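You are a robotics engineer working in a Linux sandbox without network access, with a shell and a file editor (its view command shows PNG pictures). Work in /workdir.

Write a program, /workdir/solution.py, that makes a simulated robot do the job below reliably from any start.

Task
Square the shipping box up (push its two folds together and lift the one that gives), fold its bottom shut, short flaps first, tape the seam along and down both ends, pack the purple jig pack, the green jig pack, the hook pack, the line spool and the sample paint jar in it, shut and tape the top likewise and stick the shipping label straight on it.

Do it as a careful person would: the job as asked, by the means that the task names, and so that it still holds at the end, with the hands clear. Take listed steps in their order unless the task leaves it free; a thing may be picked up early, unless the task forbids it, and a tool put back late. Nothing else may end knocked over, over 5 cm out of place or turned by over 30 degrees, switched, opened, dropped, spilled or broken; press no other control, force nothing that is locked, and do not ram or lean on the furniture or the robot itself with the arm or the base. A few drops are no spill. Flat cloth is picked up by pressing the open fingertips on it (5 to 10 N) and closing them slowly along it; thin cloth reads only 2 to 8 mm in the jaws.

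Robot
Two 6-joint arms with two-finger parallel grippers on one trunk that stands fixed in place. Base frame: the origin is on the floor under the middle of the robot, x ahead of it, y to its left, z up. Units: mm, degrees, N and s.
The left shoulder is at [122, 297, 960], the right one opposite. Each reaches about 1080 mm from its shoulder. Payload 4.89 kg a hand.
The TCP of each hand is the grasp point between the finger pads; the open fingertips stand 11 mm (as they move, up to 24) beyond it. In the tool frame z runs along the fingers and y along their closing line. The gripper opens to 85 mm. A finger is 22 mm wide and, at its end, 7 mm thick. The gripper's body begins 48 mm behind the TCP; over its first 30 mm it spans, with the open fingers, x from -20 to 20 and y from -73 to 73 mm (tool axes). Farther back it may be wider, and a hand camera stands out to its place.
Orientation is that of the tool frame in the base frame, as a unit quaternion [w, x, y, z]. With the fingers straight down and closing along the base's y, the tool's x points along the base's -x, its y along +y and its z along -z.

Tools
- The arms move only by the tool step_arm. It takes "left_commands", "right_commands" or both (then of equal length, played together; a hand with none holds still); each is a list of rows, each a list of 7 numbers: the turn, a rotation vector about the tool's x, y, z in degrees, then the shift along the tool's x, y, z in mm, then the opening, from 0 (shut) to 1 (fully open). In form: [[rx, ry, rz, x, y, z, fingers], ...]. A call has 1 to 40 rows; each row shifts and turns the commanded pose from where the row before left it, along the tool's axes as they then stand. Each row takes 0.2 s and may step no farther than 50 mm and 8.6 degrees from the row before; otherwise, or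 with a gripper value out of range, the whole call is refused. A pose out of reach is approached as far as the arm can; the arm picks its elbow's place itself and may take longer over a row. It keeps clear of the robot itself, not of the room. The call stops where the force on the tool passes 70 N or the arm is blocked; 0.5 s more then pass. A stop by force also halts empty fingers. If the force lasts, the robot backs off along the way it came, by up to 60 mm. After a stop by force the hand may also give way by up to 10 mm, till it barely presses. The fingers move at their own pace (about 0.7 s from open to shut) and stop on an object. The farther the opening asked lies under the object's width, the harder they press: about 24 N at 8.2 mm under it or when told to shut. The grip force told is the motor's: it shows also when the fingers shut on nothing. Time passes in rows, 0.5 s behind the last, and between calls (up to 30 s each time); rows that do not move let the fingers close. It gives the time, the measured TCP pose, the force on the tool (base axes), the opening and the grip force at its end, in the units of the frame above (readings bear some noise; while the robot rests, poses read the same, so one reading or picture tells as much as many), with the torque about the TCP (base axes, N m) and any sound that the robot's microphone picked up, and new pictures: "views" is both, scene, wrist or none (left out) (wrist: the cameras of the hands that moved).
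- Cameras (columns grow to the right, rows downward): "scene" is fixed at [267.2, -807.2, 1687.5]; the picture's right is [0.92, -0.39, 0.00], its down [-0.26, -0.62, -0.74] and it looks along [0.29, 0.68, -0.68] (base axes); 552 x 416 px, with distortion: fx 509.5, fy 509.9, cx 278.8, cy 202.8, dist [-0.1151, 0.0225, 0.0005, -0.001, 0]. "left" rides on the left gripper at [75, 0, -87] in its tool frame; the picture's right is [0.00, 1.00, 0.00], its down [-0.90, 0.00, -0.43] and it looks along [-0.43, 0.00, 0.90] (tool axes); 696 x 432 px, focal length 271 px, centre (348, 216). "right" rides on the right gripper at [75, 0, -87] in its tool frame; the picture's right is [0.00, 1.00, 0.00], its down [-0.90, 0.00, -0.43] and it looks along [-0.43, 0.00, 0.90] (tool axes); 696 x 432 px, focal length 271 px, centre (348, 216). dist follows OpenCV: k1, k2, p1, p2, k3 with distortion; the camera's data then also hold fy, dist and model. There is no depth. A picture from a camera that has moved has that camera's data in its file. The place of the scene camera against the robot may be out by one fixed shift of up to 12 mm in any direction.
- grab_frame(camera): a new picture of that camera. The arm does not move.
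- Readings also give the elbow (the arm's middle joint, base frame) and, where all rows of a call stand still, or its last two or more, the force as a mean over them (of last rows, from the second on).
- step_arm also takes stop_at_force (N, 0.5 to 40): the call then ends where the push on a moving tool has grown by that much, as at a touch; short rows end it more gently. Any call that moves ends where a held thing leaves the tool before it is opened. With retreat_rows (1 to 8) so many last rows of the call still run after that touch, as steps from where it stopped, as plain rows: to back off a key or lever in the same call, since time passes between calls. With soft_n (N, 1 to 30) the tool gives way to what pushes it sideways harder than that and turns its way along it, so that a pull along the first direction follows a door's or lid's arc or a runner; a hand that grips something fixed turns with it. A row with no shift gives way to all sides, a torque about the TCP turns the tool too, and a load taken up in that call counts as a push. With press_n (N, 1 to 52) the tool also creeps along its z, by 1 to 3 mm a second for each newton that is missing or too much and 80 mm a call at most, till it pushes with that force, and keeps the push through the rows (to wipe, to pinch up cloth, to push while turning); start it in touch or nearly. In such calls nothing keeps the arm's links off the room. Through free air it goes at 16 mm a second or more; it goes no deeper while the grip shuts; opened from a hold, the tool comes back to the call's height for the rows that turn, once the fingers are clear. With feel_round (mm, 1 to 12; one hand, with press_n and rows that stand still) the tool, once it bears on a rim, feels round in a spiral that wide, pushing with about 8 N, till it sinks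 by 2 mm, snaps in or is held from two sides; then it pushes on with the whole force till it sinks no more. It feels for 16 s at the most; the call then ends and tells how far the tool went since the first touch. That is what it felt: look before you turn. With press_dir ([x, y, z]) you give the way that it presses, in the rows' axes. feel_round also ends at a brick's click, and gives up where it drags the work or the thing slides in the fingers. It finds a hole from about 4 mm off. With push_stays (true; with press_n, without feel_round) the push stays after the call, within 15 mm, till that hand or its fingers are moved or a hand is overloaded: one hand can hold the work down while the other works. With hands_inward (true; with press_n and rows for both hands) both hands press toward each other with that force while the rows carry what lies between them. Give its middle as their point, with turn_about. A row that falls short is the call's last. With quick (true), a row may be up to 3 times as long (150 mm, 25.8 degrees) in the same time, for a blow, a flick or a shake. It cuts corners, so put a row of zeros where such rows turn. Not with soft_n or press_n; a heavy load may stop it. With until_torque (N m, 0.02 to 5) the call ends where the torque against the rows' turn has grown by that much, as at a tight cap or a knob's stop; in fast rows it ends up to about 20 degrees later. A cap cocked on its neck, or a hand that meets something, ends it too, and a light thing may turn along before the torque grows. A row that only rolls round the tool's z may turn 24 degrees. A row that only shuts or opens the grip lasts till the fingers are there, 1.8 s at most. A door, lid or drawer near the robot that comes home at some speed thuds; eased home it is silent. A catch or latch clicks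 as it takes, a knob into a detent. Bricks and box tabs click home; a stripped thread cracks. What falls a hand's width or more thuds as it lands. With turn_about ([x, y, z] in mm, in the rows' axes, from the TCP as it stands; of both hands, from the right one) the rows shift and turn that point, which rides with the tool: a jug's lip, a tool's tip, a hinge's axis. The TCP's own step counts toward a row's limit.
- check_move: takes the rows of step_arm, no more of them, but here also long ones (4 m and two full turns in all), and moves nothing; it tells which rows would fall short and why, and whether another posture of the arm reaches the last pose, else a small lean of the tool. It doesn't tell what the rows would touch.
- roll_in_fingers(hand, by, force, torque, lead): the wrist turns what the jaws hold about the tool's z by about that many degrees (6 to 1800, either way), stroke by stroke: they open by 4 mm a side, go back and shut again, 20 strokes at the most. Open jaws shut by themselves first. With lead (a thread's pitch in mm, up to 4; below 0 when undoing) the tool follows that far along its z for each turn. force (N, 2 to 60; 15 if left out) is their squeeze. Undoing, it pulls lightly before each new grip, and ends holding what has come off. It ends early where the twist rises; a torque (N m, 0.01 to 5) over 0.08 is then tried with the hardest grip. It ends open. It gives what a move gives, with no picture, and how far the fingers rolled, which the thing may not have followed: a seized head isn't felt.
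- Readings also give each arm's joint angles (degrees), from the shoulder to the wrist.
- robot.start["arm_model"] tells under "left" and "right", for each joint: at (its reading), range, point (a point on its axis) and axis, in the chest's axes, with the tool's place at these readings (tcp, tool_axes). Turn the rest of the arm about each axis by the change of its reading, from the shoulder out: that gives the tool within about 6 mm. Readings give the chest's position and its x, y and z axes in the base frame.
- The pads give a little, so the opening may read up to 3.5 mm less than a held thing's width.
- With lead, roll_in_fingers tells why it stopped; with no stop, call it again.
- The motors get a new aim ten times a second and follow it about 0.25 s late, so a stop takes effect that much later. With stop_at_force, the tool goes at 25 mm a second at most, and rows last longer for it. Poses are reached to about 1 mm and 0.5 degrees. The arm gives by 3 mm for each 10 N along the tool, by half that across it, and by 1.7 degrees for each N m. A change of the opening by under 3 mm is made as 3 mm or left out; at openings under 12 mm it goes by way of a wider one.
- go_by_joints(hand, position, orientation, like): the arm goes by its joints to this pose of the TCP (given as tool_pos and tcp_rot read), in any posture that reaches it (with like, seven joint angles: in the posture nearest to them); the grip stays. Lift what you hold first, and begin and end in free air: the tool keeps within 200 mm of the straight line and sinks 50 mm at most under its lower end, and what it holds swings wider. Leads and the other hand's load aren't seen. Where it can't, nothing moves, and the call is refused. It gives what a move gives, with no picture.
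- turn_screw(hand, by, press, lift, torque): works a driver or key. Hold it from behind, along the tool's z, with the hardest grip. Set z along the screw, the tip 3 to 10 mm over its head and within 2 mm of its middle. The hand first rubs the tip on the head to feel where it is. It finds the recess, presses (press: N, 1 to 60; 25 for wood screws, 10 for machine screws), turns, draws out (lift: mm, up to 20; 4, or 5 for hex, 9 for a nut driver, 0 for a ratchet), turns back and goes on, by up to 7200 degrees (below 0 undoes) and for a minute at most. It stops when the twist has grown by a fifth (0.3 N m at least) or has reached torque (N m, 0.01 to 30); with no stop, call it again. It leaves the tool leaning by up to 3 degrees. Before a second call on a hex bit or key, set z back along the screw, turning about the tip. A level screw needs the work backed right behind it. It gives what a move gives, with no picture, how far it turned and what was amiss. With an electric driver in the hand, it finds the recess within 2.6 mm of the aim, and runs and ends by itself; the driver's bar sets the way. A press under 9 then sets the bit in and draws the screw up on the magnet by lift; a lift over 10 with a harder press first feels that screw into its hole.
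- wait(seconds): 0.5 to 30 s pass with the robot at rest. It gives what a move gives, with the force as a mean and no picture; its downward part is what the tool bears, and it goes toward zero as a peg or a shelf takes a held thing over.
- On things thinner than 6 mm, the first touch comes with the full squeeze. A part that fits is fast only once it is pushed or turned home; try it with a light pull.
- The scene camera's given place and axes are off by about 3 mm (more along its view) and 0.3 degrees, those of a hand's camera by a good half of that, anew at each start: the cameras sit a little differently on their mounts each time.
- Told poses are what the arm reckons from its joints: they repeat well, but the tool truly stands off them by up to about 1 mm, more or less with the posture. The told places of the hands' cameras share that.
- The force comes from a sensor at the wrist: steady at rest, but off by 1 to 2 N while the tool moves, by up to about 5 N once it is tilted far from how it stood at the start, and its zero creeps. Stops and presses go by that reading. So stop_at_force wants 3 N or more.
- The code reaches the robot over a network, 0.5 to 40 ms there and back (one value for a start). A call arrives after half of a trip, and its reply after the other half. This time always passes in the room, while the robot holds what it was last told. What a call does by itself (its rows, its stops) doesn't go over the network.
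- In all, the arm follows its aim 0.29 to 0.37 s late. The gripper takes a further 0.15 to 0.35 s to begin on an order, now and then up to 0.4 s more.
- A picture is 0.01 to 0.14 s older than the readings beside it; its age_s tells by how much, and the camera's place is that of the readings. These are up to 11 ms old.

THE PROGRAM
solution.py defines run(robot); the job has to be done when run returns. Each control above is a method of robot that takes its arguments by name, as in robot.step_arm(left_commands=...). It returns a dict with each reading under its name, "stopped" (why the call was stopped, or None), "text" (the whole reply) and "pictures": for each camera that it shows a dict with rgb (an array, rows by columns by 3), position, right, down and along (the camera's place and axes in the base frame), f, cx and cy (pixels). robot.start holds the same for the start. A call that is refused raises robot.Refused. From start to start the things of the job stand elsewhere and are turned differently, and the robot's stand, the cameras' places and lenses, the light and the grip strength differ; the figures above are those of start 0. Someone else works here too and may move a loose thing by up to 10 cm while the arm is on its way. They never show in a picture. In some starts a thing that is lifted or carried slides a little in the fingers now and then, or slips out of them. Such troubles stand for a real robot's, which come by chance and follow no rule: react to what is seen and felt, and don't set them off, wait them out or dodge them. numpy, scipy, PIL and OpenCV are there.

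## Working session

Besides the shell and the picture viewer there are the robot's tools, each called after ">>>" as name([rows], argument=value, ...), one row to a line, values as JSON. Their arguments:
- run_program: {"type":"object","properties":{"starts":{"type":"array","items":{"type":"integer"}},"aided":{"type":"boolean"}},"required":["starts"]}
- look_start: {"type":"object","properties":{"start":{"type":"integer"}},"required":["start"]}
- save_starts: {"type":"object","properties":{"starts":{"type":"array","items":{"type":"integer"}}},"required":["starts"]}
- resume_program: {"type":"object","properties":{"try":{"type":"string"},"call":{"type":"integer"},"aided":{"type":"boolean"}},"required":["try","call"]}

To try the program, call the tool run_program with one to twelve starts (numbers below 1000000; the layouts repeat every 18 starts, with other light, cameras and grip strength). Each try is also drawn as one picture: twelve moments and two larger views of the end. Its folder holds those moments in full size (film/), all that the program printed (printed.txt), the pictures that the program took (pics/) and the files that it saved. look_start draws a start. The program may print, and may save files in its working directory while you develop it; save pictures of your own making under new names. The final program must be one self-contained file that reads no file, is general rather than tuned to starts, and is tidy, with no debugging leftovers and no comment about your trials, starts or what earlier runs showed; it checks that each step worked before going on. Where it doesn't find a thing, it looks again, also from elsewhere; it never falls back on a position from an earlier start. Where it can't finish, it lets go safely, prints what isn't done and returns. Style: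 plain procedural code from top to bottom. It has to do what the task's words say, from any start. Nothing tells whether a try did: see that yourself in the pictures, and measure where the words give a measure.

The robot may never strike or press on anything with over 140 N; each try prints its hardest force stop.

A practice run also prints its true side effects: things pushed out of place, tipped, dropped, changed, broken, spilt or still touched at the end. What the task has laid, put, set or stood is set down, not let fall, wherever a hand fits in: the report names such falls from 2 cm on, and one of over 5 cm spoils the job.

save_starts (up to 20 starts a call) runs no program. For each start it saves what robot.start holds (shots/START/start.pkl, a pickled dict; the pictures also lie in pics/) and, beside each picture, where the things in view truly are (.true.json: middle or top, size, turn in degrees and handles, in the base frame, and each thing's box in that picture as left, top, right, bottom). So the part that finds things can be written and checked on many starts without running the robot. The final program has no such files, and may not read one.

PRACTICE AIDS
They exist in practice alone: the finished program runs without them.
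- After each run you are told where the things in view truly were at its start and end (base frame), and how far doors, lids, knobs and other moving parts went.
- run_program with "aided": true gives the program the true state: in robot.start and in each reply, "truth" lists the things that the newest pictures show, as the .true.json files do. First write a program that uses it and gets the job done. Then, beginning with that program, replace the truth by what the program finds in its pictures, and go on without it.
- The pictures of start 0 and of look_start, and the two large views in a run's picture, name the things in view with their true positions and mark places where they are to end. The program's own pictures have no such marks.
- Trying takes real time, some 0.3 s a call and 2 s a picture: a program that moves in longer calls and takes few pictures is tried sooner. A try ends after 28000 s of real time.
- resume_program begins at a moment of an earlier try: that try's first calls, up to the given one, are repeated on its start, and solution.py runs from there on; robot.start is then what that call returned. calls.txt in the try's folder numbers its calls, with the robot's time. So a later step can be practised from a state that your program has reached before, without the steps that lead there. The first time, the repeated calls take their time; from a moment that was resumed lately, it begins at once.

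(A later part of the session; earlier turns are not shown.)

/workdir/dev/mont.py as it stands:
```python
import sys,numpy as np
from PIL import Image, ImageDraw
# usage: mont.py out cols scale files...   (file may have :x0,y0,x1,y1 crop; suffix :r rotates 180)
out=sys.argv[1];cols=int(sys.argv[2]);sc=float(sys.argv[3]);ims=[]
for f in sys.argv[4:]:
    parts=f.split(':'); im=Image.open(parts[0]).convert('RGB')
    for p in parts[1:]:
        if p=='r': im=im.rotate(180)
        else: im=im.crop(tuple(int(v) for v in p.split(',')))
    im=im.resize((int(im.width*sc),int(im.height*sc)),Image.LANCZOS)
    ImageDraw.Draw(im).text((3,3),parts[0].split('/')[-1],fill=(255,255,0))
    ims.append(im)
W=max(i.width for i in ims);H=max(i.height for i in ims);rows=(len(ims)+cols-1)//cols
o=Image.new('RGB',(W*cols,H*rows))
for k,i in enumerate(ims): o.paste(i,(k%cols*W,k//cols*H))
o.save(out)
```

```bash
cd /workdir; ls runs/003_start0/pics/*.png | xargs -n1 basename | tr '\n' ' '; grep -E "right \[|tape|STOP" runs/003_start0/printed.txt | cut -c1-330 | head -14; P=runs/003_start0/pics; python3 dev/mont.py /tmp/a.png 3 0.9 $(ls $P/*.png | grep -v 000_)
```

```text
000_left.png 000_right.png 000_scene.png 002_right.png 003_right.png 004_right.png 006_right.png 007_right.png 010_right.png 012_right.png 015_left.png 017_left.png 019_left.png 022_left.png 024_left.png    right [ 856.4 -208.3  919.5] err [-148.7    6.7   73.4] 16.2 F [-0.7, -0.3, 0.9] T [0.04, -0.09, -0.03] o 85.1 0.0 J [5.0, 73.5, 0.0, 1.8, 58.4, 88.4, 4.7]
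[('red tape gun', {'name': 'red tape gun', 'centre': [933.0, -153.0, 769.0], 'size': [307.0, 125.0, 58.0], 'yaw': -5.0, 'tilt': 0, 'foot_top_z': [740.0, 798.0], 'handles': [[839.0, -161.0, 769.0]]})]
   right [ 860.4 -208.2  918.7] err [-209.9    6.8   99.5] 9.3 F [-1.1, -0.1, 0.3] T [-0.01, -0.15, -0.02] o 85.1 0.1 J [5.1, 73.0, 0.0, 3.1, 60.0, 88.5, 4.8]
[('red tape gun', {'name': 'red tape gun', 'centre': [933.0, -153.0, 769.0], 'size': [307.0, 125.0, 58.0], 'yaw': -5.0, 'tilt': 0, 'foot_top_z': [740.0, 798.0], 'handles': [[839.0, -161.0, 769.0]]})]
   right [ 756.3 -299.5  916.9] err [-211.     6.5   82.5] 9.4 F [0.2, -0.3, -0.8] T [0.09, -0.01, 0.01] o 85.1 0.0 J [-6.7, 27.8, 0.0, 95.9, 137.7, 74.1, -96.6]
[('red tape gun', {'name': 'red tape gun', 'centre': [933.0, -153.0, 769.0], 'size': [307.0, 125.0, 58.0], 'yaw': -5.0, 'tilt': 0, 'foot_top_z': [740.0, 798.0], 'handles': [[839.0, -161.0, 769.0]]})]
   right [ 833.2 -281.5  895.2] err [-206.8    6.9   94.5] 9.2 F [-0.6, 0.0, -0.6] T [0.02, -0.11, -0.03] o 85.1 0.1 J [-3.7, 40.4, 0.0, 75.2, 124.0, 77.0, -93.6]
[('red tape gun', {'name': 'red tape gun', 'centre': [933.0, -153.0, 769.0], 'size': [307.0, 125.0, 58.0], 'yaw': -5.0, 'tilt': 0, 'foot_top_z': [740.0, 798.0], 'handles': [[839.0, -161.0, 769.0]]})]
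   right [ 710.9 -262.9  875.5] err [-204.9    6.4   74.2] 9.4 F [0.7, -0.2, -0.3] T [0.06, 0.07, 0.03] o 85.1 0.1 J [-2.6, 26.6, 0.0, 109.5, 158.2, 77.5, -92.4]
[('red tape gun', {'name': 'red tape gun', 'centre': [933.0, -153.0, 769.0], 'size': [307.0, 125.0, 58.0], 'yaw': -5.0, 'tilt': 0, 'foot_top_z': [740.0, 798.0], 'handles': [[839.0, -161.0, 769.0]]})]
   right [ 708.7 -123.9  904.1] err [-208.7    6.7   74.2] 9.1 F [0.0, 0.7, 0.1] T [-0.09, -0.01, -0.03] o 85.1 0.1 J [19.3, 34.3, 0.0, 84.5, 125.6, 106.4, 63.6]
[('red tape gun', {'name': 'red tape gun', 'centre': [933.0, -153.0, 769.0], 'size': [307.0, 125.0, 58.0], 'yaw': -5.0, 'tilt': 0, 'foot_top_z': [740.0, 798.0], 'handles': [[839.0, -161.0, 769.0]]})]
   right [600.2 -24.6 834.2] err [-199.8    7.3   56.7] 9.2 F [-0.6, 0.2, 0.0] T [-0.03, -0.1, -0.01] o 85.1 0.0 J [27.7, 33.8, 0.0, 96.0, 135.8, 98.3, -62.4]
   right [ 367.1 -193.2 1020.9] err [-232.9    6.8   20.9] 9.4 F [0.0, -0.2, -0.5] T [0.03, -0.02, -0.01] o 85.1 0.1 J [17.7, -20.7, 0.0, 127.5, 115.8, 92.7, 17.5]
```

View /tmp/a.png

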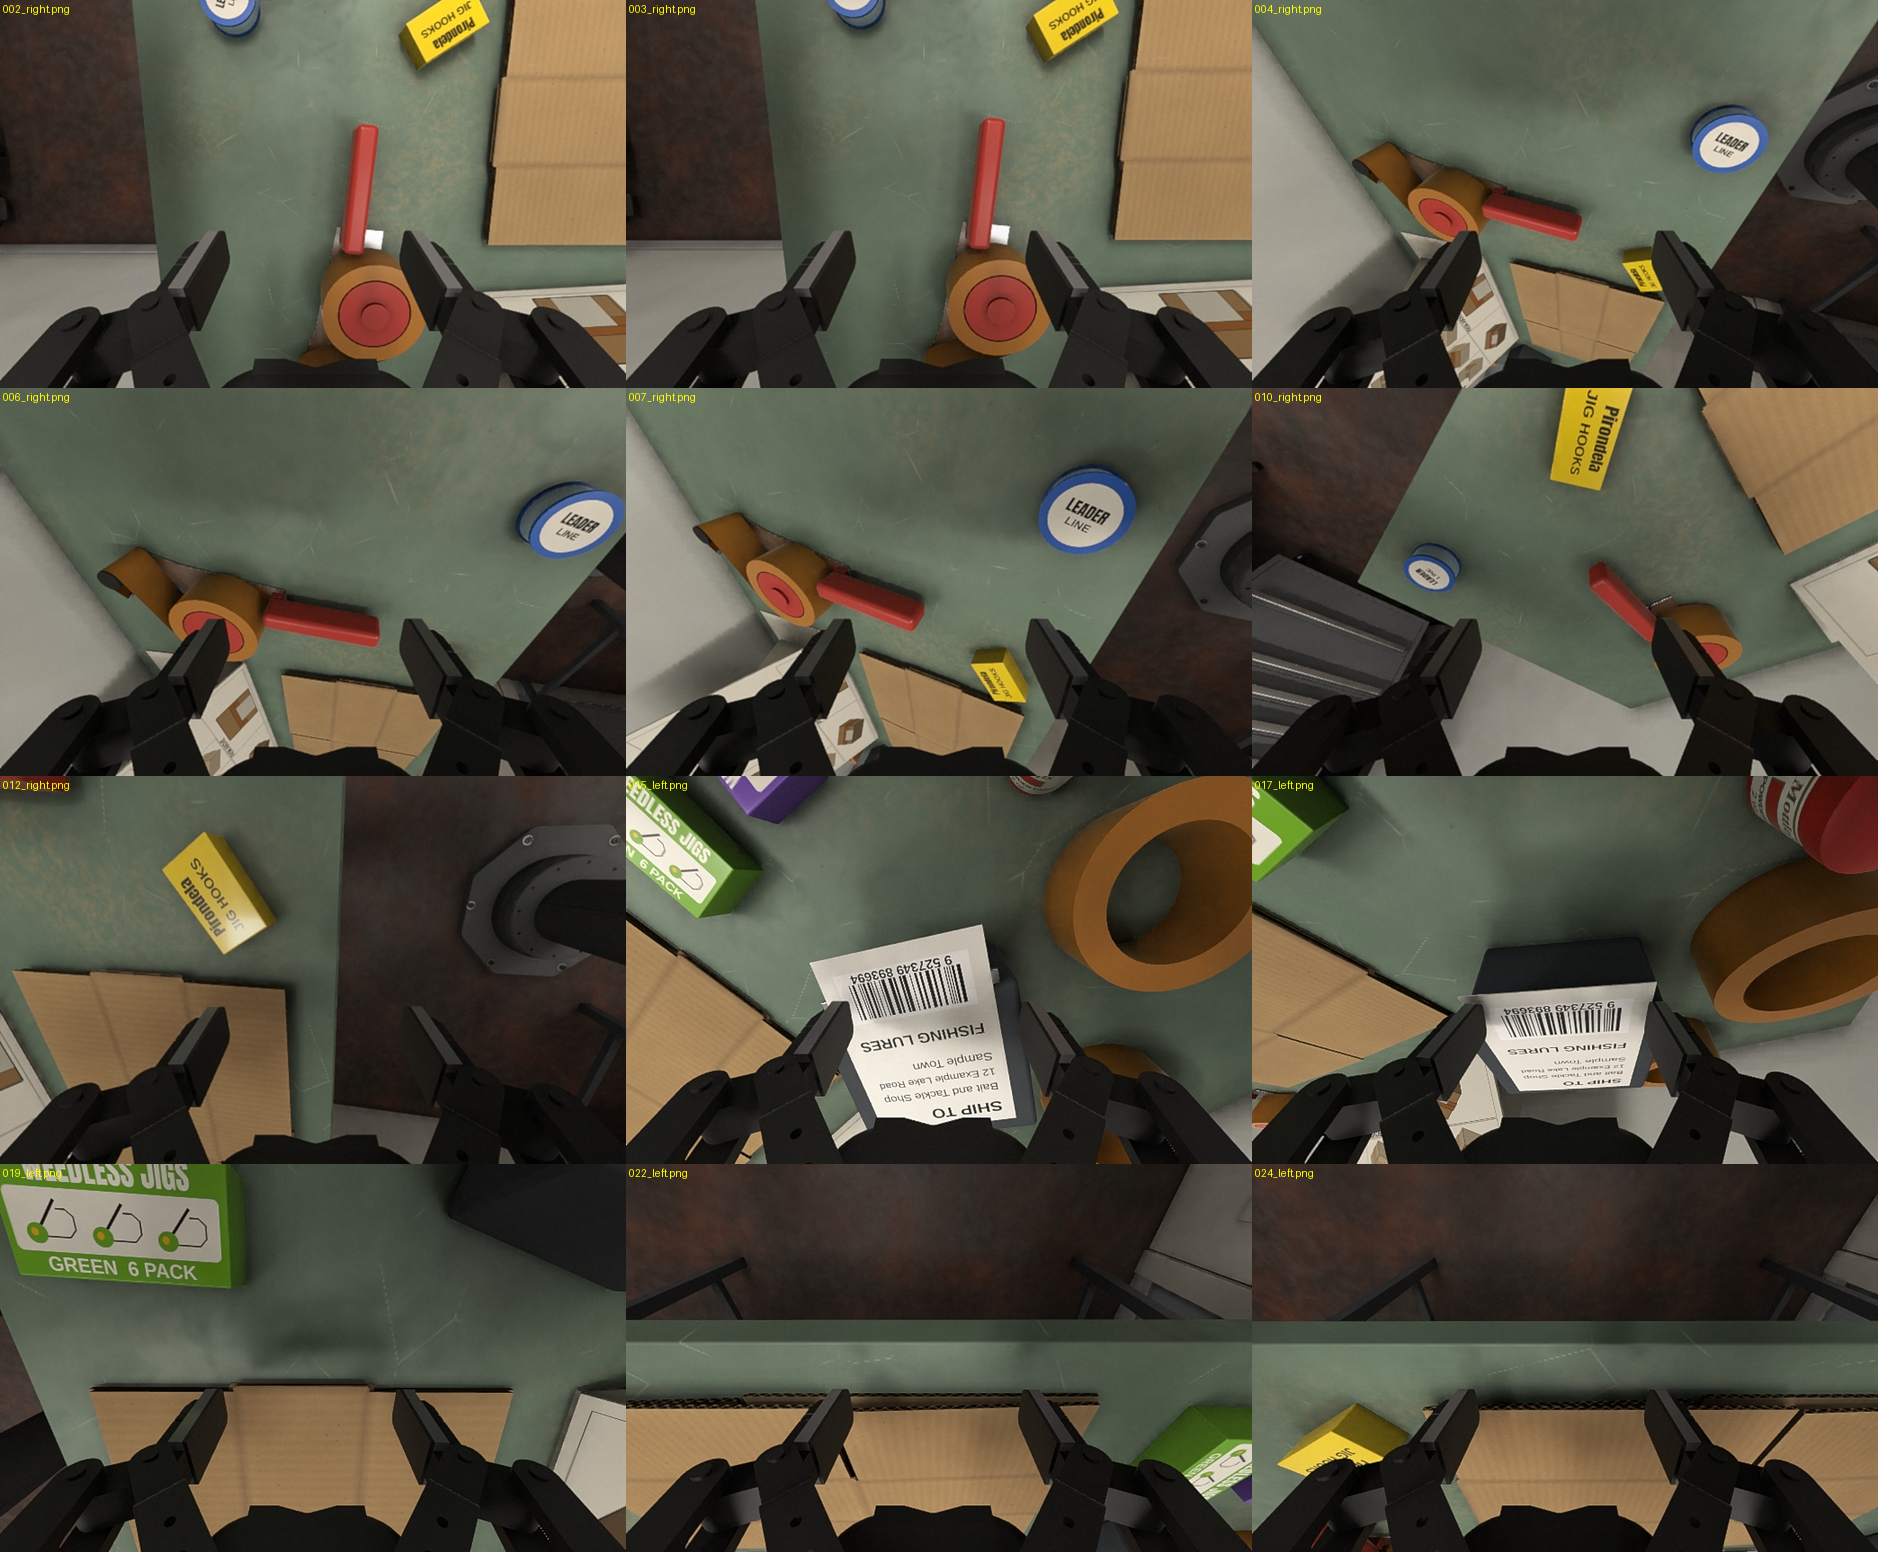

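```bash
cd /workdir; cat > dev/kin.py <<'E'
import numpy as np
from scipy.spatial.transform import Rotation as Rot
ARM={}
def axrot(a,t):
    K=np.array([[0,-a[2],a[1]],[a[2],0,-a[0]],[-a[1],a[0],0]])
    return np.eye(3)+np.sin(t)*K+(1-np.cos(t))*K@K
def arm_setup(start):
    c=np.array(start['chest position'],float)
    for h in('left','right'):
        m=start['arm_model'][h]; k=[0,1,3,4,5,6]
        ax=np.array(m['axis'],float)[k]; ax/=np.linalg.norm(ax,axis=1)[:,None]
        u,_,vt=np.linalg.svd(np.array(m['tool_axes'],float).T)
        ARM[h]=dict(at=np.array(m['at'])[k],rng=np.array(m['range'])[k],pt=np.array(m['point'])[k]+c,ax=ax,tcp=np.array(m['tcp'])+c,R=u@vt)
def fk(h,q):
    m=ARM[h]; R=np.eye(3); t=np.zeros(3); P=[];A=[]
    for i in range(6):
        p=R@m['pt'][i]+t; a=R@m['ax'][i]; P.append(p);A.append(a)
        Q=axrot(a,np.radians(q[i]-m['at'][i])); R=Q@R; t=Q@(t-p)+p
    return R@m['tcp']+t,R@m['R'],np.array(P),np.array(A)
def ik(h,T,q0,iters=60):
    q=np.array(q0,float); m=ARM[h]
    for _ in range(iters):
        p,R,P,A=fk(h,q)
        e=np.r_[T[0]-p,200*Rot.from_matrix(T[1]@R.T).as_rotvec()]
        if np.linalg.norm(e)<0.05: break
        J=np.vstack([np.cross(A,p-P).T,200*A.T])
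        d=np.degrees(J.T@np.linalg.solve(J@J.T+25*np.eye(6),e))
        d*=min(1,15/np.abs(d).max())
        q=np.clip(q+d,m['rng'][:,0],m['rng'][:,1])
    return q,float(np.linalg.norm(e))
E
cat > dev/lib1.py <<'E'
import json, time
from PIL import Image
import cv2
S = {}
np.set_printoptions(precision=1,suppress=True,linewidth=200)
def quat_R(q): return Rot.from_quat([q[1],q[2],q[3],q[0]]).as_matrix()
def R_quat(R):
    q=Rot.from_matrix(R).as_quat(); return [float(q[3]),float(q[0]),float(q[1]),float(q[2])]
def unit(v):
    v=np.asarray(v,float); return v/np.linalg.norm(v)
def V(*a): return np.array(a,float)
def frame(z,x=None,y=None):
    z=unit(z)
    if x is not None:
        x=np.asarray(x,float); x=unit(x-z*(x@z)); y=np.cross(z,x)
    else:
        y=np.asarray(y,float); y=unit(y-z*(y@z)); x=np.cross(y,z)
    return np.column_stack([x,y,z])
def rot(axis,deg): return Rot.from_rotvec(unit(axis)*np.radians(deg)).as_matrix()
X,Y,Z=np.eye(3)
DOWN=frame([0,0,-1],x=[-1,0,0])
def init(robot):
    S['robot']=robot; S['r']=robot.start; S['cmd']={}; S['open']={}
    if 'arm_model' in robot.start: arm_setup(robot.start)
    for h in('left','right'):
        S['cmd'][h]=pose(h); S['open'][h]=0.0 if robot.start[h+'_grip_force']>5 else min(1.0,robot.start[h+'_opening']/85)
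def pose(h):
    r=S['r']; return np.array(r[h+'_tool_pos'],float),quat_R(r[h+'_tcp_rot'])
def force(h): return np.array(S['r'][h+'_contact_force'],float)
def interp(a,b,t):
    rv=Rot.from_matrix(a[1].T@b[1]).as_rotvec()
    return a[0]+(b[0]-a[0])*t,a[1]@Rot.from_rotvec(rv*t).as_matrix()
def angle(A,B): return float(np.degrees(Rot.from_matrix(A.T@B).magnitude()))
def nrows(a,b,step,turn):
    return max(1,int(np.ceil(np.linalg.norm(b[0]-a[0])/step)),int(np.ceil(angle(a[1],b[1])/turn)))
def rows_of(start,path,op):
    rows=[];p,R=start
    for k,(q,Q) in enumerate(path):
        rows.append([*map(float,np.degrees(Rot.from_matrix(R.T@Q).as_rotvec())),*map(float,R.T@(q-p)),float(op)])
        p,R=q,Q
    return rows
def play(paths,views=None,**kw):
    n=max(len(p) for p in paths.values())
    for i in range(0,n,40):
        args={}
        for h,p in paths.items():
            p=list(p)+[p[-1]]*(n-len(p)); seg=p[i:i+40]
            args[h+'_commands']=rows_of(S['cmd'][h],seg,S['open'][h]); S['cmd'][h]=seg[-1]
        if views and i+40>=n: args['views']=views
        S['r']=r=S['robot'].step_arm(**args,**kw)
        if r['stopped']:
            print('STOP',r['stopped'])
            for h in paths: S['cmd'][h]=pose(h)
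            break
        for h in paths:
            e=np.linalg.norm(pose(h)[0]-S['cmd'][h][0])
            if e>3+0.7*np.linalg.norm(force(h)) or 'press_n' in kw or 'soft_n' in kw:
                if not('press_n' in kw or 'soft_n' in kw): print('RESYNC',h,round(e,1),r['text'].split('\n')[0][:150])
                S['cmd'][h]=pose(h)
    return r
def line(a,b,step=40,turn=7):
    b=(np.array(b[0],float),b[1]); n=nrows(a,b,step,turn)
    return [interp(a,b,(k+1)/n) for k in range(n)]
def via(h,*ws,step=40,turn=7):
    a=S['cmd'][h];o=[]
    for w in ws: o+=line(a,w,step,turn); a=o[-1]
    return o
def go(left=None,right=None,step=40,turn=7,**kw):
    T={h:(np.array(t[0],float),t[1]) for h,t in(('left',left),('right',right)) if t is not None}
    n=max(nrows(S['cmd'][h],t,step,turn) for h,t in T.items())
    return play({h:[interp(S['cmd'][h],t,(k+1)/n) for k in range(n)] for h,t in T.items()},**kw)
def shift(h,d,**kw):
    p,R=S['cmd'][h]; return go(**{h:(p+np.array(d,float),R)},**kw)
def grip(h,o,**kw):
    S['open'][h]=o; return play({h:[S['cmd'][h]]},**kw)
def show(tag='',hs='lr'):
    r=S['r']; o=f"{tag} t={r['time_s']}"
    for h in('left','right'):
        if h[0] not in hs: continue
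        p,R=pose(h);c=S['cmd'][h]
        o+=f" |{h[0]} {p} e{p-c[0]} {angle(R,c[1]):.1f} F{force(h)} T{np.round(r[h+'_torque'],2).tolist()} o{r[h+'_opening']} g{r[h+'_grip_force']}"
    snd=[l for l in r['text'].split('\n') if 'sound' in l or 'heard' in l]
    print(o,*snd)
def truth(cams=('scene',),pat='box'):
    T={}
    for c in cams:
        r=S['robot'].grab_frame(camera=c) if c else S['r']
        for t in r.get('truth',[]): T[t['name']]=t
    o=[]
    for n,t in sorted(T.items()):
        if any(p in n for p in pat.split('|')):
            n=n.replace('shipping box ','').replace(' flap','').replace('bottom','B').replace('top','T')
            o.append(f"{n}:{t['now']:.0f}" if 'now' in t else f"{n}:{t.get('centre',t.get('top'))} y{t['yaw']:.0f} t{t.get('tilt')}")
    print('   TRUTH',' '.join(o))
    return T
def cam_pose(campos,target,up):
    al=unit(np.array(target,float)-np.array(campos,float)); up=np.array(up,float)
    dn=unit(-(up-al*(up@al))); rt=np.cross(dn,al)
    Ct=np.column_stack([[0,1,0],[-0.903,0,-0.43],[-0.43,0,0.903]]); Ct/=np.linalg.norm(Ct,axis=0)
    R=np.column_stack([rt,dn,al])@Ct.T
    return np.array(campos,float)-R@np.array([75,0,-87.]),R
E
cat > dev/mk.sh <<'E'
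#!/bin/bash
cd /workdir; cat dev/kin.py dev/lib1.py "$@" > solution.py
E
chmod +x dev/mk.sh
cat > dev/e3.py <<'E'
def run(robot):
    init(robot)
    print(robot.check_move(right_commands=[[0,0,0,-600,0,0,1]]))
    Rg=rot(Z,5)@DOWN
    go(right=([868,-158.5,860],Rg),left=([560,500,1050],DOWN))
    S['open']['right']=0.6
    go(right=([868,-158.5,765],Rg),step=20); show('at','r')
    grip('right',0); show('grip','r')
    shift('right',[0,0,40],step=10); show('lift','r'); truth(['right'],'gun')
    go(right=([620,-158,950],Rg),step=25); show('up','r'); truth(['scene'],'gun')
    # gun upright: tool z along +y, handle trailing
    R2=frame([0,1,0],x=[-1,0,0])
    go(right=([520,-60,1000],R2),step=25); show('side','r'); truth(['scene'],'gun')
    go(left=cam_pose([620,260,1020],[620,-60,1000],[0,0,1]),views='both'); show()
    go(left=cam_pose([690,130,1020],[690,-60,1000],[0,0,1]),views='wrist'); show()
    go(left=cam_pose([560,130,1020],[560,-60,1000],[0,0,1]),views='wrist'); show()
    go(left=cam_pose([620,260,1020],[620,-60,1000],[0,0,1]))
    for a in (45,90):
        go(right=([520,-60,1000],rot(X,-a)@R2),step=25); show('side','r')
        go(left=cam_pose([640,170,1020],[640,-60,1000],[0,0,1]),views='wrist'); show()
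E
dev/mk.sh dev/e3.py
```

```text
(no output)
```

>>> run_program(starts=[0], aided=true)

```text
start 0: the program ran to its end; ended at 32 s after 18 calls; force stops 1, the hardest at 109 N; side effects: wo gun is still touched; picture: runs/004_start0/film.png
truly, at the start (base frame, mm): shipping box middle [774.0, 290.0, 742.0], turned -90.0 degrees; jig pack middle [697.0, 589.0, 754.0], turned 168.0 degrees; shipping box inside top [734.0, 290.0, 833.0], turned -90.0 degrees; jig pack middle [698.0, 499.0, 754.0], turned -4.0 degrees; hook pack middle [681.0, -78.0, 752.0], turned -58.0 degrees; line spool middle [656.0, -291.0, 752.0], turned 163.0 degrees; sample paint jar middle [837.0, 708.0, 767.0], turned 7.0 degrees; shipping label middle [909.0, 542.0, 815.0], turned -121.0 degrees; shipping box left bottom flap middle [687.0, 320.0, 749.0], turned to 0.0 degrees (shut 90.0, open 0.0); shipping box front bottom flap middle [683.0, 290.0, 742.0], turned to 0.0 degrees (shut 90.0, open 0.0); shipping box back bottom flap middle [683.0, 110.0, 752.0], turned to 0.0 degrees (shut 90.0, open 0.0); shipping box right bottom flap middle [687.0, 80.0, 745.0], turned to -0.0 degrees (shut 90.0, open 0.0); shipping box left wall middle [774.0, 320.0, 749.0], turned to 2.0 degrees (shut 90.0, open 0.0); label feeder middle [924.0, 533.0, 777.0], turned -121.0 degrees; shipping box right wall middle [774.0, 80.0, 745.0], turned to 2.0 degrees (shut 90.0, open 0.0); shipping box back wall middle [774.0, 110.0, 752.0], turned to 178.0 degrees (shut 90.0, open 0.0)
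truly, at the end (base frame, mm): jig pack middle [698.0, 499.0, 754.0], turned -4.0 degrees; hook pack middle [681.0, -78.0, 752.0], turned -58.0 degrees; line spool middle [656.0, -291.0, 752.0], turned 163.0 degrees; shipping label middle [909.0, 542.0, 815.0], turned -121.0 degrees; red tape gun middle [550.0, -44.0, 973.0], turned 0.0 degrees; shipping box back bottom flap middle [683.0, 110.0, 752.0], turned to 0.0 degrees (shut 90.0, open 0.0); shipping box right bottom flap middle [687.0, 80.0, 745.0], turned to -0.0 degrees (shut 90.0, open 0.0); shipping box back wall middle [774.0, 110.0, 752.0], turned to 178.0 degrees (shut 90.0, open 0.0); shipping box right wall middle [774.0, 80.0, 745.0], turned to 2.0 degrees (shut 90.0, open 0.0); shipping box right top flap middle [861.0, 80.0, 745.0], turned to -0.0 degrees (shut 90.0, open 0.0); shipping box back top flap middle [865.0, 110.0, 752.0], turned to 0.0 degrees (shut 90.0, open 0.0); shipping box front bottom flap middle [683.0, 290.0, 742.0], turned to 0.0 degrees (shut 90.0, open 0.0); shipping box left bottom flap middle [687.0, 320.0, 749.0], turned to 0.0 degrees (shut 90.0, open 0.0); shipping box left wall middle [774.0, 320.0, 749.0], turned to 2.0 degrees (shut 90.0, open 0.0); shipping box left top flap middle [861.0, 320.0, 749.0], turned to 0.0 degrees (shut 90.0, open 0.0)
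truly, parts that move: shipping box left bottom flap turns from 90 (shut) to 0 (open) degrees: 0 at the start, 0 to 0 on the way, 0 at the end; shipping box front bottom flap turns from 90 (shut) to 0 (open) degrees: 0 at the start, 0 to 0 on the way, 0 at the end; shipping box back bottom flap turns from 90 (shut) to 0 (open) degrees: 0 at the start, 0 to 0 on the way, 0 at the end; shipping box right bottom flap turns from 90 (shut) to 0 (open) degrees: -0 at the start, -0 to -0 on the way, -0 at the end; shipping box left wall turns from 90 (shut) to 0 (open) degrees: 2 at the start, 2 to 2 on the way, 2 at the end; shipping box right wall turns from 90 (shut) to 0 (open) degrees: 2 at the start, 2 to 2 on the way, 2 at the end; shipping box back wall turns from 90 (shut) to 0 (open) degrees: 178 at the start, 178 to 178 on the way, 178 at the end; shipping box right top flap turns from 90 (shut) to 0 (open) degrees: -0 at the start, -0 to -0 on the way, -0 at the end
'centre': [774.0, 80.0, 745.0], 'moves': 'turns', 'axis': [-1.0, 0.0, 0.0], 'pivot': [774.0, 170.0, 743.0], 'now': 2.0, 'shut_open': [90.0, 0.0]}, {'name': 'shipping box back wall', 'centre': [774.0, 110.0, 752.0], 'moves': 'turns', 'axis': [-1.0, 0.0, 0.0], 'pivot': [774.0, -10.0, 750.0], 'now': 178.0, 'shut_open': [90.0, 0.0]}], 'pictures': {}}
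at t=4.6 |r [ 867.7 -158.8  764.7] e[-0.3 -0.3 -0.3] 0.3 F[-0.3  0.4  0.3] T[-0.06, -0.05, 0.01] o51.2 g0.1
grip t=6.3 |r [ 867.3 -158.2  764.9] e[-0.7  0.3 -0.1] 0.2 F[-0.9 -0.1  0.3] T[-0.02, -0.3, -0.02] o21.8 g24.1
lift t=7.7 |r [ 867.1 -158.8  804.3] e[-0.9 -0.3 -0.7] 0.4 F[-0.2  0.2 -3.7] T[-0.14, 0.28, -0.01] o21.8 g24.0
   TRUTH red tape gun:[931.0, -136.0, 796.0] y5 t11
up t=10.8 |r [ 619.4 -158.5  949.1] e[-0.6 -0.5 -0.9] 0.5 F[-0.3 -0.1 -4.3] T[-0.1, 0.31, -0.01] o22.1 g24.2
   TRUTH red tape gun:[682.0, -135.0, 918.0] y5 t32
side t=15.1 |r [522.2 -63.2 999. ] e[ 2.2 -3.2 -1. ] 2.4 F[-0.8 -2.2 -5.4] T[-0.01, 0.35, -0.19] o22.1 g24.0
   TRUTH red tape gun:[584.0, -27.0, 1014.0] y35 t89
 t=19.9 |l [620.2 150.8 982.4] e[ 0.2 -0.5 -0.4] 0.2 F[ 3.7  0.6 -1.5] T[-0.3, -0.09, -0.61] o85.1 g0.1 |r [522.2 -63.3 999.1] e[ 2.2 -3.3 -0.9] 2.3 F[-0.7 -2.4 -5. ] T[-0.06, 0.35, -0.16] o22.1 g24.3
 t=21.4 |l [689.4  23.6 977.5] e[-0.6  0.6 -0.8] 0.6 F[ 2.9  2.5 -0.7] T[-0.28, -0.02, -0.69] o85.1 g0.2 |r [522.2 -67.3 999. ] e[ 2.2 -7.3 -1. ] 2.3 F[-0.4 -4.3 -5.6] T[-0.09, 0.43, -0.52] o22.1 g23.8
STOP stopped in row 4 (right hand): the force on the tool passed its limit at 109 N (the readings are from after the stop); the commanded pose is now the measured one
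 t=22.8 |l [590.2  40.5 976. ] e[0. 0. 0.] 0.0 F[14.9  4.4 -2.8] T[-0.2, 0.04, -0.33] o85.8 g0.0 |r [496.5 -53.2 997.2] e[-23.5   6.8  -2.8] 4.3 F[-10.8  -7.3  -1.8] T[0.02, 0.1, 0.08] o22.7 g23.5
RESYNC left 12.6 time_s: 24.1
RESYNC right 18.1 time_s: 27.3
side t=27.3 |r [503.8 -53.9 994.8] e[0. 0. 0.] 0.0 F[-0.8 -1.3 -4.9] T[0.07, 0.14, -0.1] o22.7 g23.3
 t=28.6 |l [640.8  62.  980. ] e[ 0.8 -0.2 -0.2] 0.4 F[ 3.4  0.2 -0.8] T[-0.22, -0.06, -0.57] o85.1 g0.0 |r [504.  -54.1 994.5] e[ 0.2 -0.2 -0.3] 0.0 F[-1.1 -1.6 -4.8] T[0.1, 0.12, -0.13] o22.7 g23.9
side t=30.8 |r [ 521.3  -61.  1001.2] e[ 1.3 -1.   1.2] 0.4 F[-0.6 -0.4 -4.3] T[-0.04, 0.11, -0.01] o22.1 g23.7
 t=31.7 |l [640.8  61.8 980. ] e[ 0.8 -0.4 -0.2] 0.4 F[ 3.6  0.5 -1.4] T[-0.29, -0.07, -0.61] o85.1 g0.1 |r [ 521.1  -61.1 1000.7] e[ 1.1 -1.1  0.7] 0.5 F[-0.3 -0.5 -4.4] T[-0.02, 0.15, -0.01] o22.1 g23.7
```

```bash
cd /workdir; head -c 600 runs/004_start0/printed.txt; P=runs/004_start0/pics; python3 dev/mont.py /tmp/a.png 3 0.9 $(ls $P/*.png | grep -v 000_)
```

```text
{'stopped': None, 'text': 'right hand would fall short: row 1 (row 1: joint 3 at its end (1 is at the shoulder); short by 381.0 mm and 0.0 degrees; no clear posture reaches the last pose from here)', 'right hand would fall short': 'row 1 (row 1: joint 3 at its end (1 is at the shoulder); short by 381.0 mm and 0.0 degrees; no clear posture reaches the last pose from here)', 'truth': [{'name': 'shipping box', 'centre': [774.0, 290.0, 742.0], 'size': [240.0, 91.0, 4.0], 'yaw': -90.0, 'tilt': 0, 'foot_top_z': [740.0, 743.0]}, {'name': 'jig pack', 'centre': [697.0, 589.0, 754.0], 'size': [95.0, 50.
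```

View /tmp/a.png

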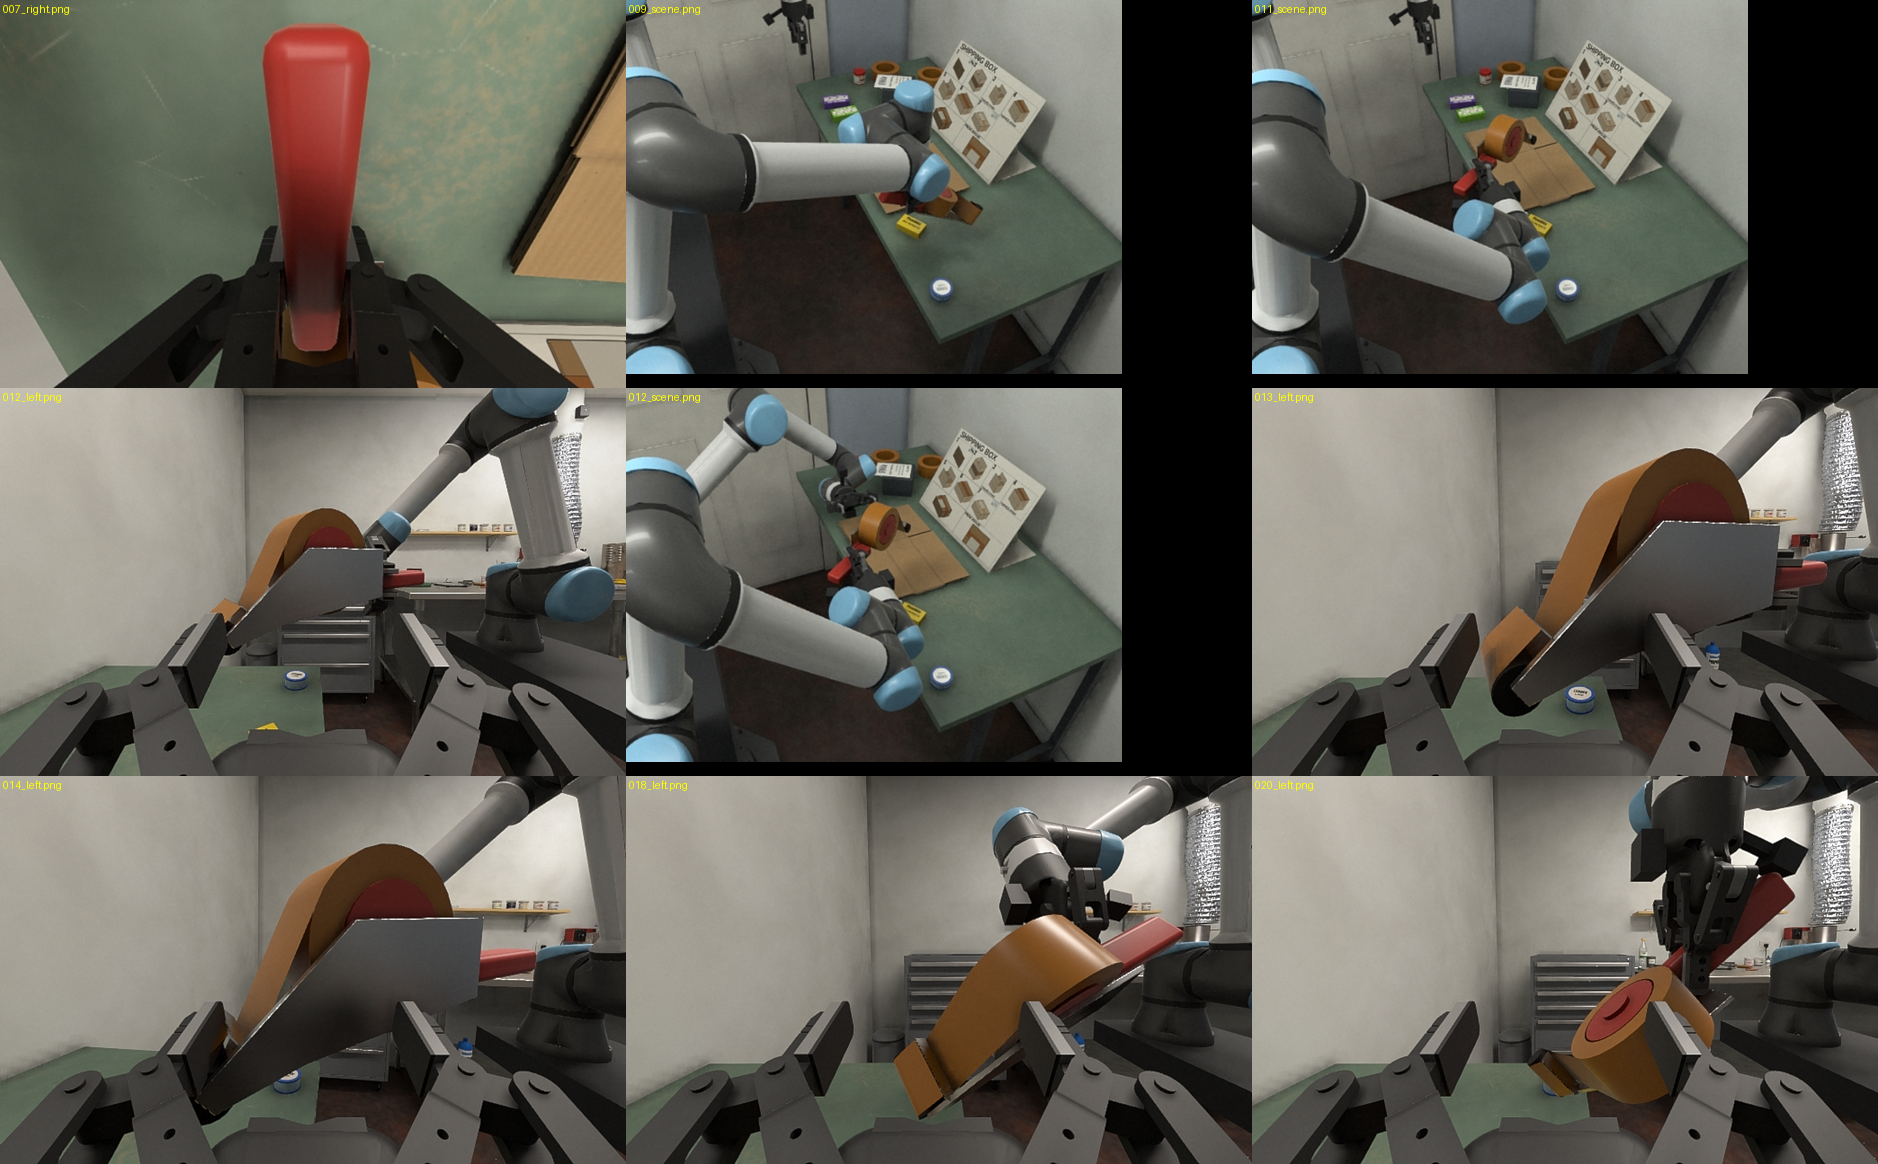

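```bash
cd /workdir; cat > dev/e4.py <<'E'
def run(robot):
    init(robot)
    xc,yl,yb=774,410,170
    a=np.radians(30)
    Rr=frame([0,np.sin(a),-np.cos(a)],x=[-1,0,0]); Rl=frame([0,-np.sin(a),-np.cos(a)],x=[-1,0,0])
    def rp(P): return (np.array(P,float)+Rr@V(0,42.5,-11),Rr)
    def lp(P): return (np.array(P,float)+Rl@V(0,7,-24),Rl)
    S['open']['left']=0
    go(right=rp([xc,-25,850]),left=lp([xc,yl+15,850]))
    go(right=rp([xc,-25,746]),left=lp([xc,yl+15,749]),step=20); show('down')
    go(right=rp([xc,-12,746]),left=lp([xc,yl+2,749]),step=5); show('near')
    go(right=rp([xc,-7,746]),step=2,views='both'); show('push'); truth([None])
    def arc(t,r=177): t=np.radians(t); return rp([xc,yb-r*np.cos(t),743+r*np.sin(t)])
    play({'right':[arc(t) for t in np.arange(2,11,1)]}); show('10'); truth(['right'])
    play({'right':[arc(t,175) for t in np.arange(12,46,3)]}); show('45'); truth(['right','scene'])
    play({'right':[arc(t,172) for t in np.arange(48,91,3)]}); show('90'); truth(['right','scene'])
    shift('right',[0,-60,0],step=10); show('back'); truth(['right','scene'])
    robot.wait(seconds=10); truth(['right'])
E
dev/mk.sh dev/e4.py
```

```text
(no output)
```

>>> run_program(starts=[0], aided=true)

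```text
start 0: the program ran to its end; ended at 29 s after 17 calls; force stops 0; side effects: none; picture: runs/005_start0/film.png
truly, at the start (base frame, mm): shipping box middle [774.0, 290.0, 742.0], turned -90.0 degrees; jig pack middle [697.0, 589.0, 754.0], turned 168.0 degrees; shipping box inside top [734.0, 290.0, 833.0], turned -90.0 degrees; jig pack middle [698.0, 499.0, 754.0], turned -4.0 degrees; hook pack middle [681.0, -78.0, 752.0], turned -58.0 degrees; line spool middle [656.0, -291.0, 752.0], turned 163.0 degrees; sample paint jar middle [837.0, 708.0, 767.0], turned 7.0 degrees; shipping label middle [909.0, 542.0, 815.0], turned -121.0 degrees; shipping box left bottom flap middle [687.0, 320.0, 749.0], turned to 0.0 degrees (shut 90.0, open 0.0); shipping box front bottom flap middle [683.0, 290.0, 742.0], turned to 0.0 degrees (shut 90.0, open 0.0); shipping box back bottom flap middle [683.0, 110.0, 752.0], turned to 0.0 degrees (shut 90.0, open 0.0); shipping box right bottom flap middle [687.0, 80.0, 745.0], turned to -0.0 degrees (shut 90.0, open 0.0); shipping box left wall middle [774.0, 320.0, 749.0], turned to 2.0 degrees (shut 90.0, open 0.0); label feeder middle [924.0, 533.0, 777.0], turned -121.0 degrees; shipping box right wall middle [774.0, 80.0, 745.0], turned to 2.0 degrees (shut 90.0, open 0.0); shipping box back wall middle [774.0, 110.0, 752.0], turned to 178.0 degrees (shut 90.0, open 0.0)
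truly, at the end (base frame, mm): shipping box middle [774.0, 292.0, 742.0], turned -90.0 degrees; jig pack middle [697.0, 589.0, 754.0], turned 168.0 degrees; shipping box inside top [734.0, 292.0, 833.0], turned -90.0 degrees; jig pack middle [698.0, 499.0, 754.0], turned -4.0 degrees; hook pack middle [681.0, -78.0, 752.0], turned -58.0 degrees; line spool middle [656.0, -291.0, 752.0], turned 163.0 degrees; sample paint jar middle [837.0, 708.0, 767.0], turned 7.0 degrees; shipping label middle [909.0, 542.0, 815.0], turned -121.0 degrees; shipping box left wall middle [774.0, 322.0, 749.0], turned to 2.0 degrees (shut 90.0, open 0.0); shipping box left bottom flap middle [687.0, 322.0, 749.0], turned to 0.0 degrees (shut 90.0, open 0.0); shipping box left top flap middle [861.0, 322.0, 749.0], turned to 0.0 degrees (shut 90.0, open 0.0); shipping box front bottom flap middle [683.0, 292.0, 742.0], turned to 0.0 degrees (shut 90.0, open 0.0); shipping box front top flap middle [865.0, 292.0, 742.0], turned to 0.0 degrees (shut 90.0, open 0.0); label feeder middle [924.0, 533.0, 777.0], turned -121.0 degrees; shipping box back wall middle [774.0, 112.0, 752.0], turned to 178.0 degrees (shut 90.0, open 0.0); shipping box right wall middle [774.0, 82.0, 745.0], turned to 2.0 degrees (shut 90.0, open 0.0)
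truly, parts that move: shipping box left bottom flap turns from 90 (shut) to 0 (open) degrees: 0 at the start, 0 to 0 on the way, 0 at the end; shipping box front bottom flap turns from 90 (shut) to 0 (open) degrees: 0 at the start, 0 to 0 on the way, 0 at the end; shipping box back bottom flap turns from 90 (shut) to 0 (open) degrees: 0 at the start, 0 to 0 on the way, 0 at the end; shipping box right bottom flap turns from 90 (shut) to 0 (open) degrees: -0 at the start, -0 to -0 on the way, -0 at the end; shipping box left wall turns from 90 (shut) to 0 (open) degrees: 2 at the start, 2 to 2 on the way, 2 at the end; shipping box right wall turns from 90 (shut) to 0 (open) degrees: 2 at the start, 2 to 2 on the way, 2 at the end; shipping box back wall turns from 90 (shut) to 0 (open) degrees: 178 at the start, 178 to 178 on the way, 178 at the end; shipping box right top flap turns from 90 (shut) to 0 (open) degrees: -0 at the start, -0 to -0 on the way, -0 at the end
down t=4.3 |l [774.1 442.6 766.3] e[ 0.1 -0.5  0. ] 0.1 F[-0.1 -0.2 -0.5] T[-0.01, 0.03, -0.05] o0.0 g18.0 |r [774.5   6.5 777.2] e[0.5 0.2 0.4] 0.1 F[-0.6 -0.9 -0.3] T[0.14, -0.06, -0.03] o85.1 g0.0
near t=5.6 |l [774.1 429.5 766. ] e[ 0.1 -0.6 -0.3] 0.2 F[-0.5  0.1 -0.5] T[-0.06, 0.0, -0.04] o0.0 g18.3 |r [773.5  19.4 776.4] e[-0.5  0.1 -0.4] 0.1 F[-0.8 -1.6 -0.2] T[0.22, -0.09, -0.06] o85.1 g0.1
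push t=6.9 |l [774.1 429.6 766. ] e[ 0.1 -0.5 -0.3] 0.2 F[-0.6 -0.2 -0.4] T[-0.03, -0.03, -0.02] o0.0 g17.9 |r [773.8  24.2 776.9] e[-0.2 -0.1  0.1] 0.1 F[-0.4 -2.1  0. ] T[0.18, -0.04, -0.03] o85.1 g0.6
   TRUTH shipping box:[774.0, 292.0, 742.0] y-90 t0 back B:0 back T:0 back wall:178 inside:[734.0, 292.0, 834.0] y-90 tNone left B:0 left wall:2 right B:-0 right T:-0 right wall:2
10 t=9.4 |l [774.1 429.6 766. ] e[ 0.1 -0.5 -0.3] 0.2 F[-0.4 -0.2 -0.6] T[-0.03, 0.0, -0.03] o0.0 g18.4 |r [773.5  26.7 804.4] e[-0.5 -0.3 -0.1] 0.1 F[-0.7 -0.9 -1.1] T[0.19, -0.08, -0.05] o85.1 g0.0
   TRUTH shipping box:[774.0, 292.0, 742.0] y-90 t0 back B:0 back T:0 back wall:178 inside:[734.0, 292.0, 833.0] y-90 tNone left B:0 left wall:2 right B:-0 right T:-0 right wall:2
45 t=12.5 |l [774.1 429.6 766.1] e[ 0.1 -0.5 -0.2] 0.2 F[-0.8  0.1 -0.6] T[-0.07, -0.04, -0.02] o0.0 g18.2 |r [774.   77.8 897.3] e[ 0.   0.2 -0.2] 0.1 F[-0.5 -1.7 -0.6] T[0.26, -0.06, -0.04] o85.1 g0.1
   TRUTH shipping box:[774.0, 292.0, 742.0] y-90 t0 back B:0 back T:0 back wall:178 front B:0 front T:0 inside:[734.0, 292.0, 833.0] y-90 tNone left B:0 left T:0 left wall:2 right wall:2
90 t=16.2 |l [774.1 429.7 766. ] e[ 0.1 -0.4 -0.3] 0.2 F[-0.7 -0.2 -0.5] T[-0.01, -0.03, -0.02] o0.0 g18.5 |r [773.9 201.7 945.9] e[-0.1  0.4  0.1] 0.1 F[-0.4 -1.5 -0.8] T[0.25, -0.04, -0.03] o85.1 g0.0
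   TRUTH shipping box:[774.0, 292.0, 742.0] y-90 t0 back B:0 back wall:178 front B:0 front T:0 inside:[734.0, 292.0, 833.0] y-90 tNone left B:0 left T:0 left wall:2
back t=18.1 |l [774.1 429.5 766.1] e[ 0.1 -0.6 -0.2] 0.2 F[-0.9 -0.2 -0.5] T[-0.03, -0.05, -0.01] o0.0 g18.1 |r [773.8 140.9 945.6] e[-0.2 -0.4 -0.2] 0.1 F[-0.7 -0.7 -0.8] T[0.15, -0.06, -0.05] o85.1 g0.0
   TRUTH shipping box:[774.0, 292.0, 742.0] y-90 t0 back wall:178 front B:0 front T:0 inside:[734.0, 292.0, 833.0] y-90 tNone left B:0 left T:0 left wall:2 right wall:2
   TRUTH shipping box:[774.0, 292.0, 742.0] y-90 t0 back wall:178 front B:0 front T:0 inside:[734.0, 292.0, 833.0] y-90 tNone left B:0 left T:0 left wall:2 right wall:2
```

```bash
cd /workdir; python3 - <<'E'
s=open('dev/e4.py').read()
a=s.index("    go(right=rp([xc,-7,746])")
s=s[:a]+'''    go(right=rp([xc,15,746]),step=1,stop_at_force=5,views='both'); show('push'); truth([None])
    P=pose('right')[0]-Rr@V(0,42.5,-11); yb=P[1]+177; print(P)
    def arc(t,r=177): t=np.radians(t); return rp([xc,yb-r*np.cos(t),743+r*np.sin(t)])
    play({'right':[arc(t,177-t*0.3) for t in np.arange(2,11,1)]}); show('10'); truth(['right'],'wall')
    play({'right':[arc(t,173) for t in np.arange(12,46,3)]}); show('45'); truth(['right','scene'],'wall')
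    play({'right':[arc(t,170) for t in np.arange(48,91,3)]}); show('90'); truth(['right','scene'],'wall')
    shift('right',[0,-60,0],step=10); show('back'); truth(['right','scene'])
    robot.wait(seconds=10); truth(['right'],'wall')
'''
open('dev/e4.py','w').write(s)
E
dev/mk.sh dev/e4.py
```

```text
(no output)
```

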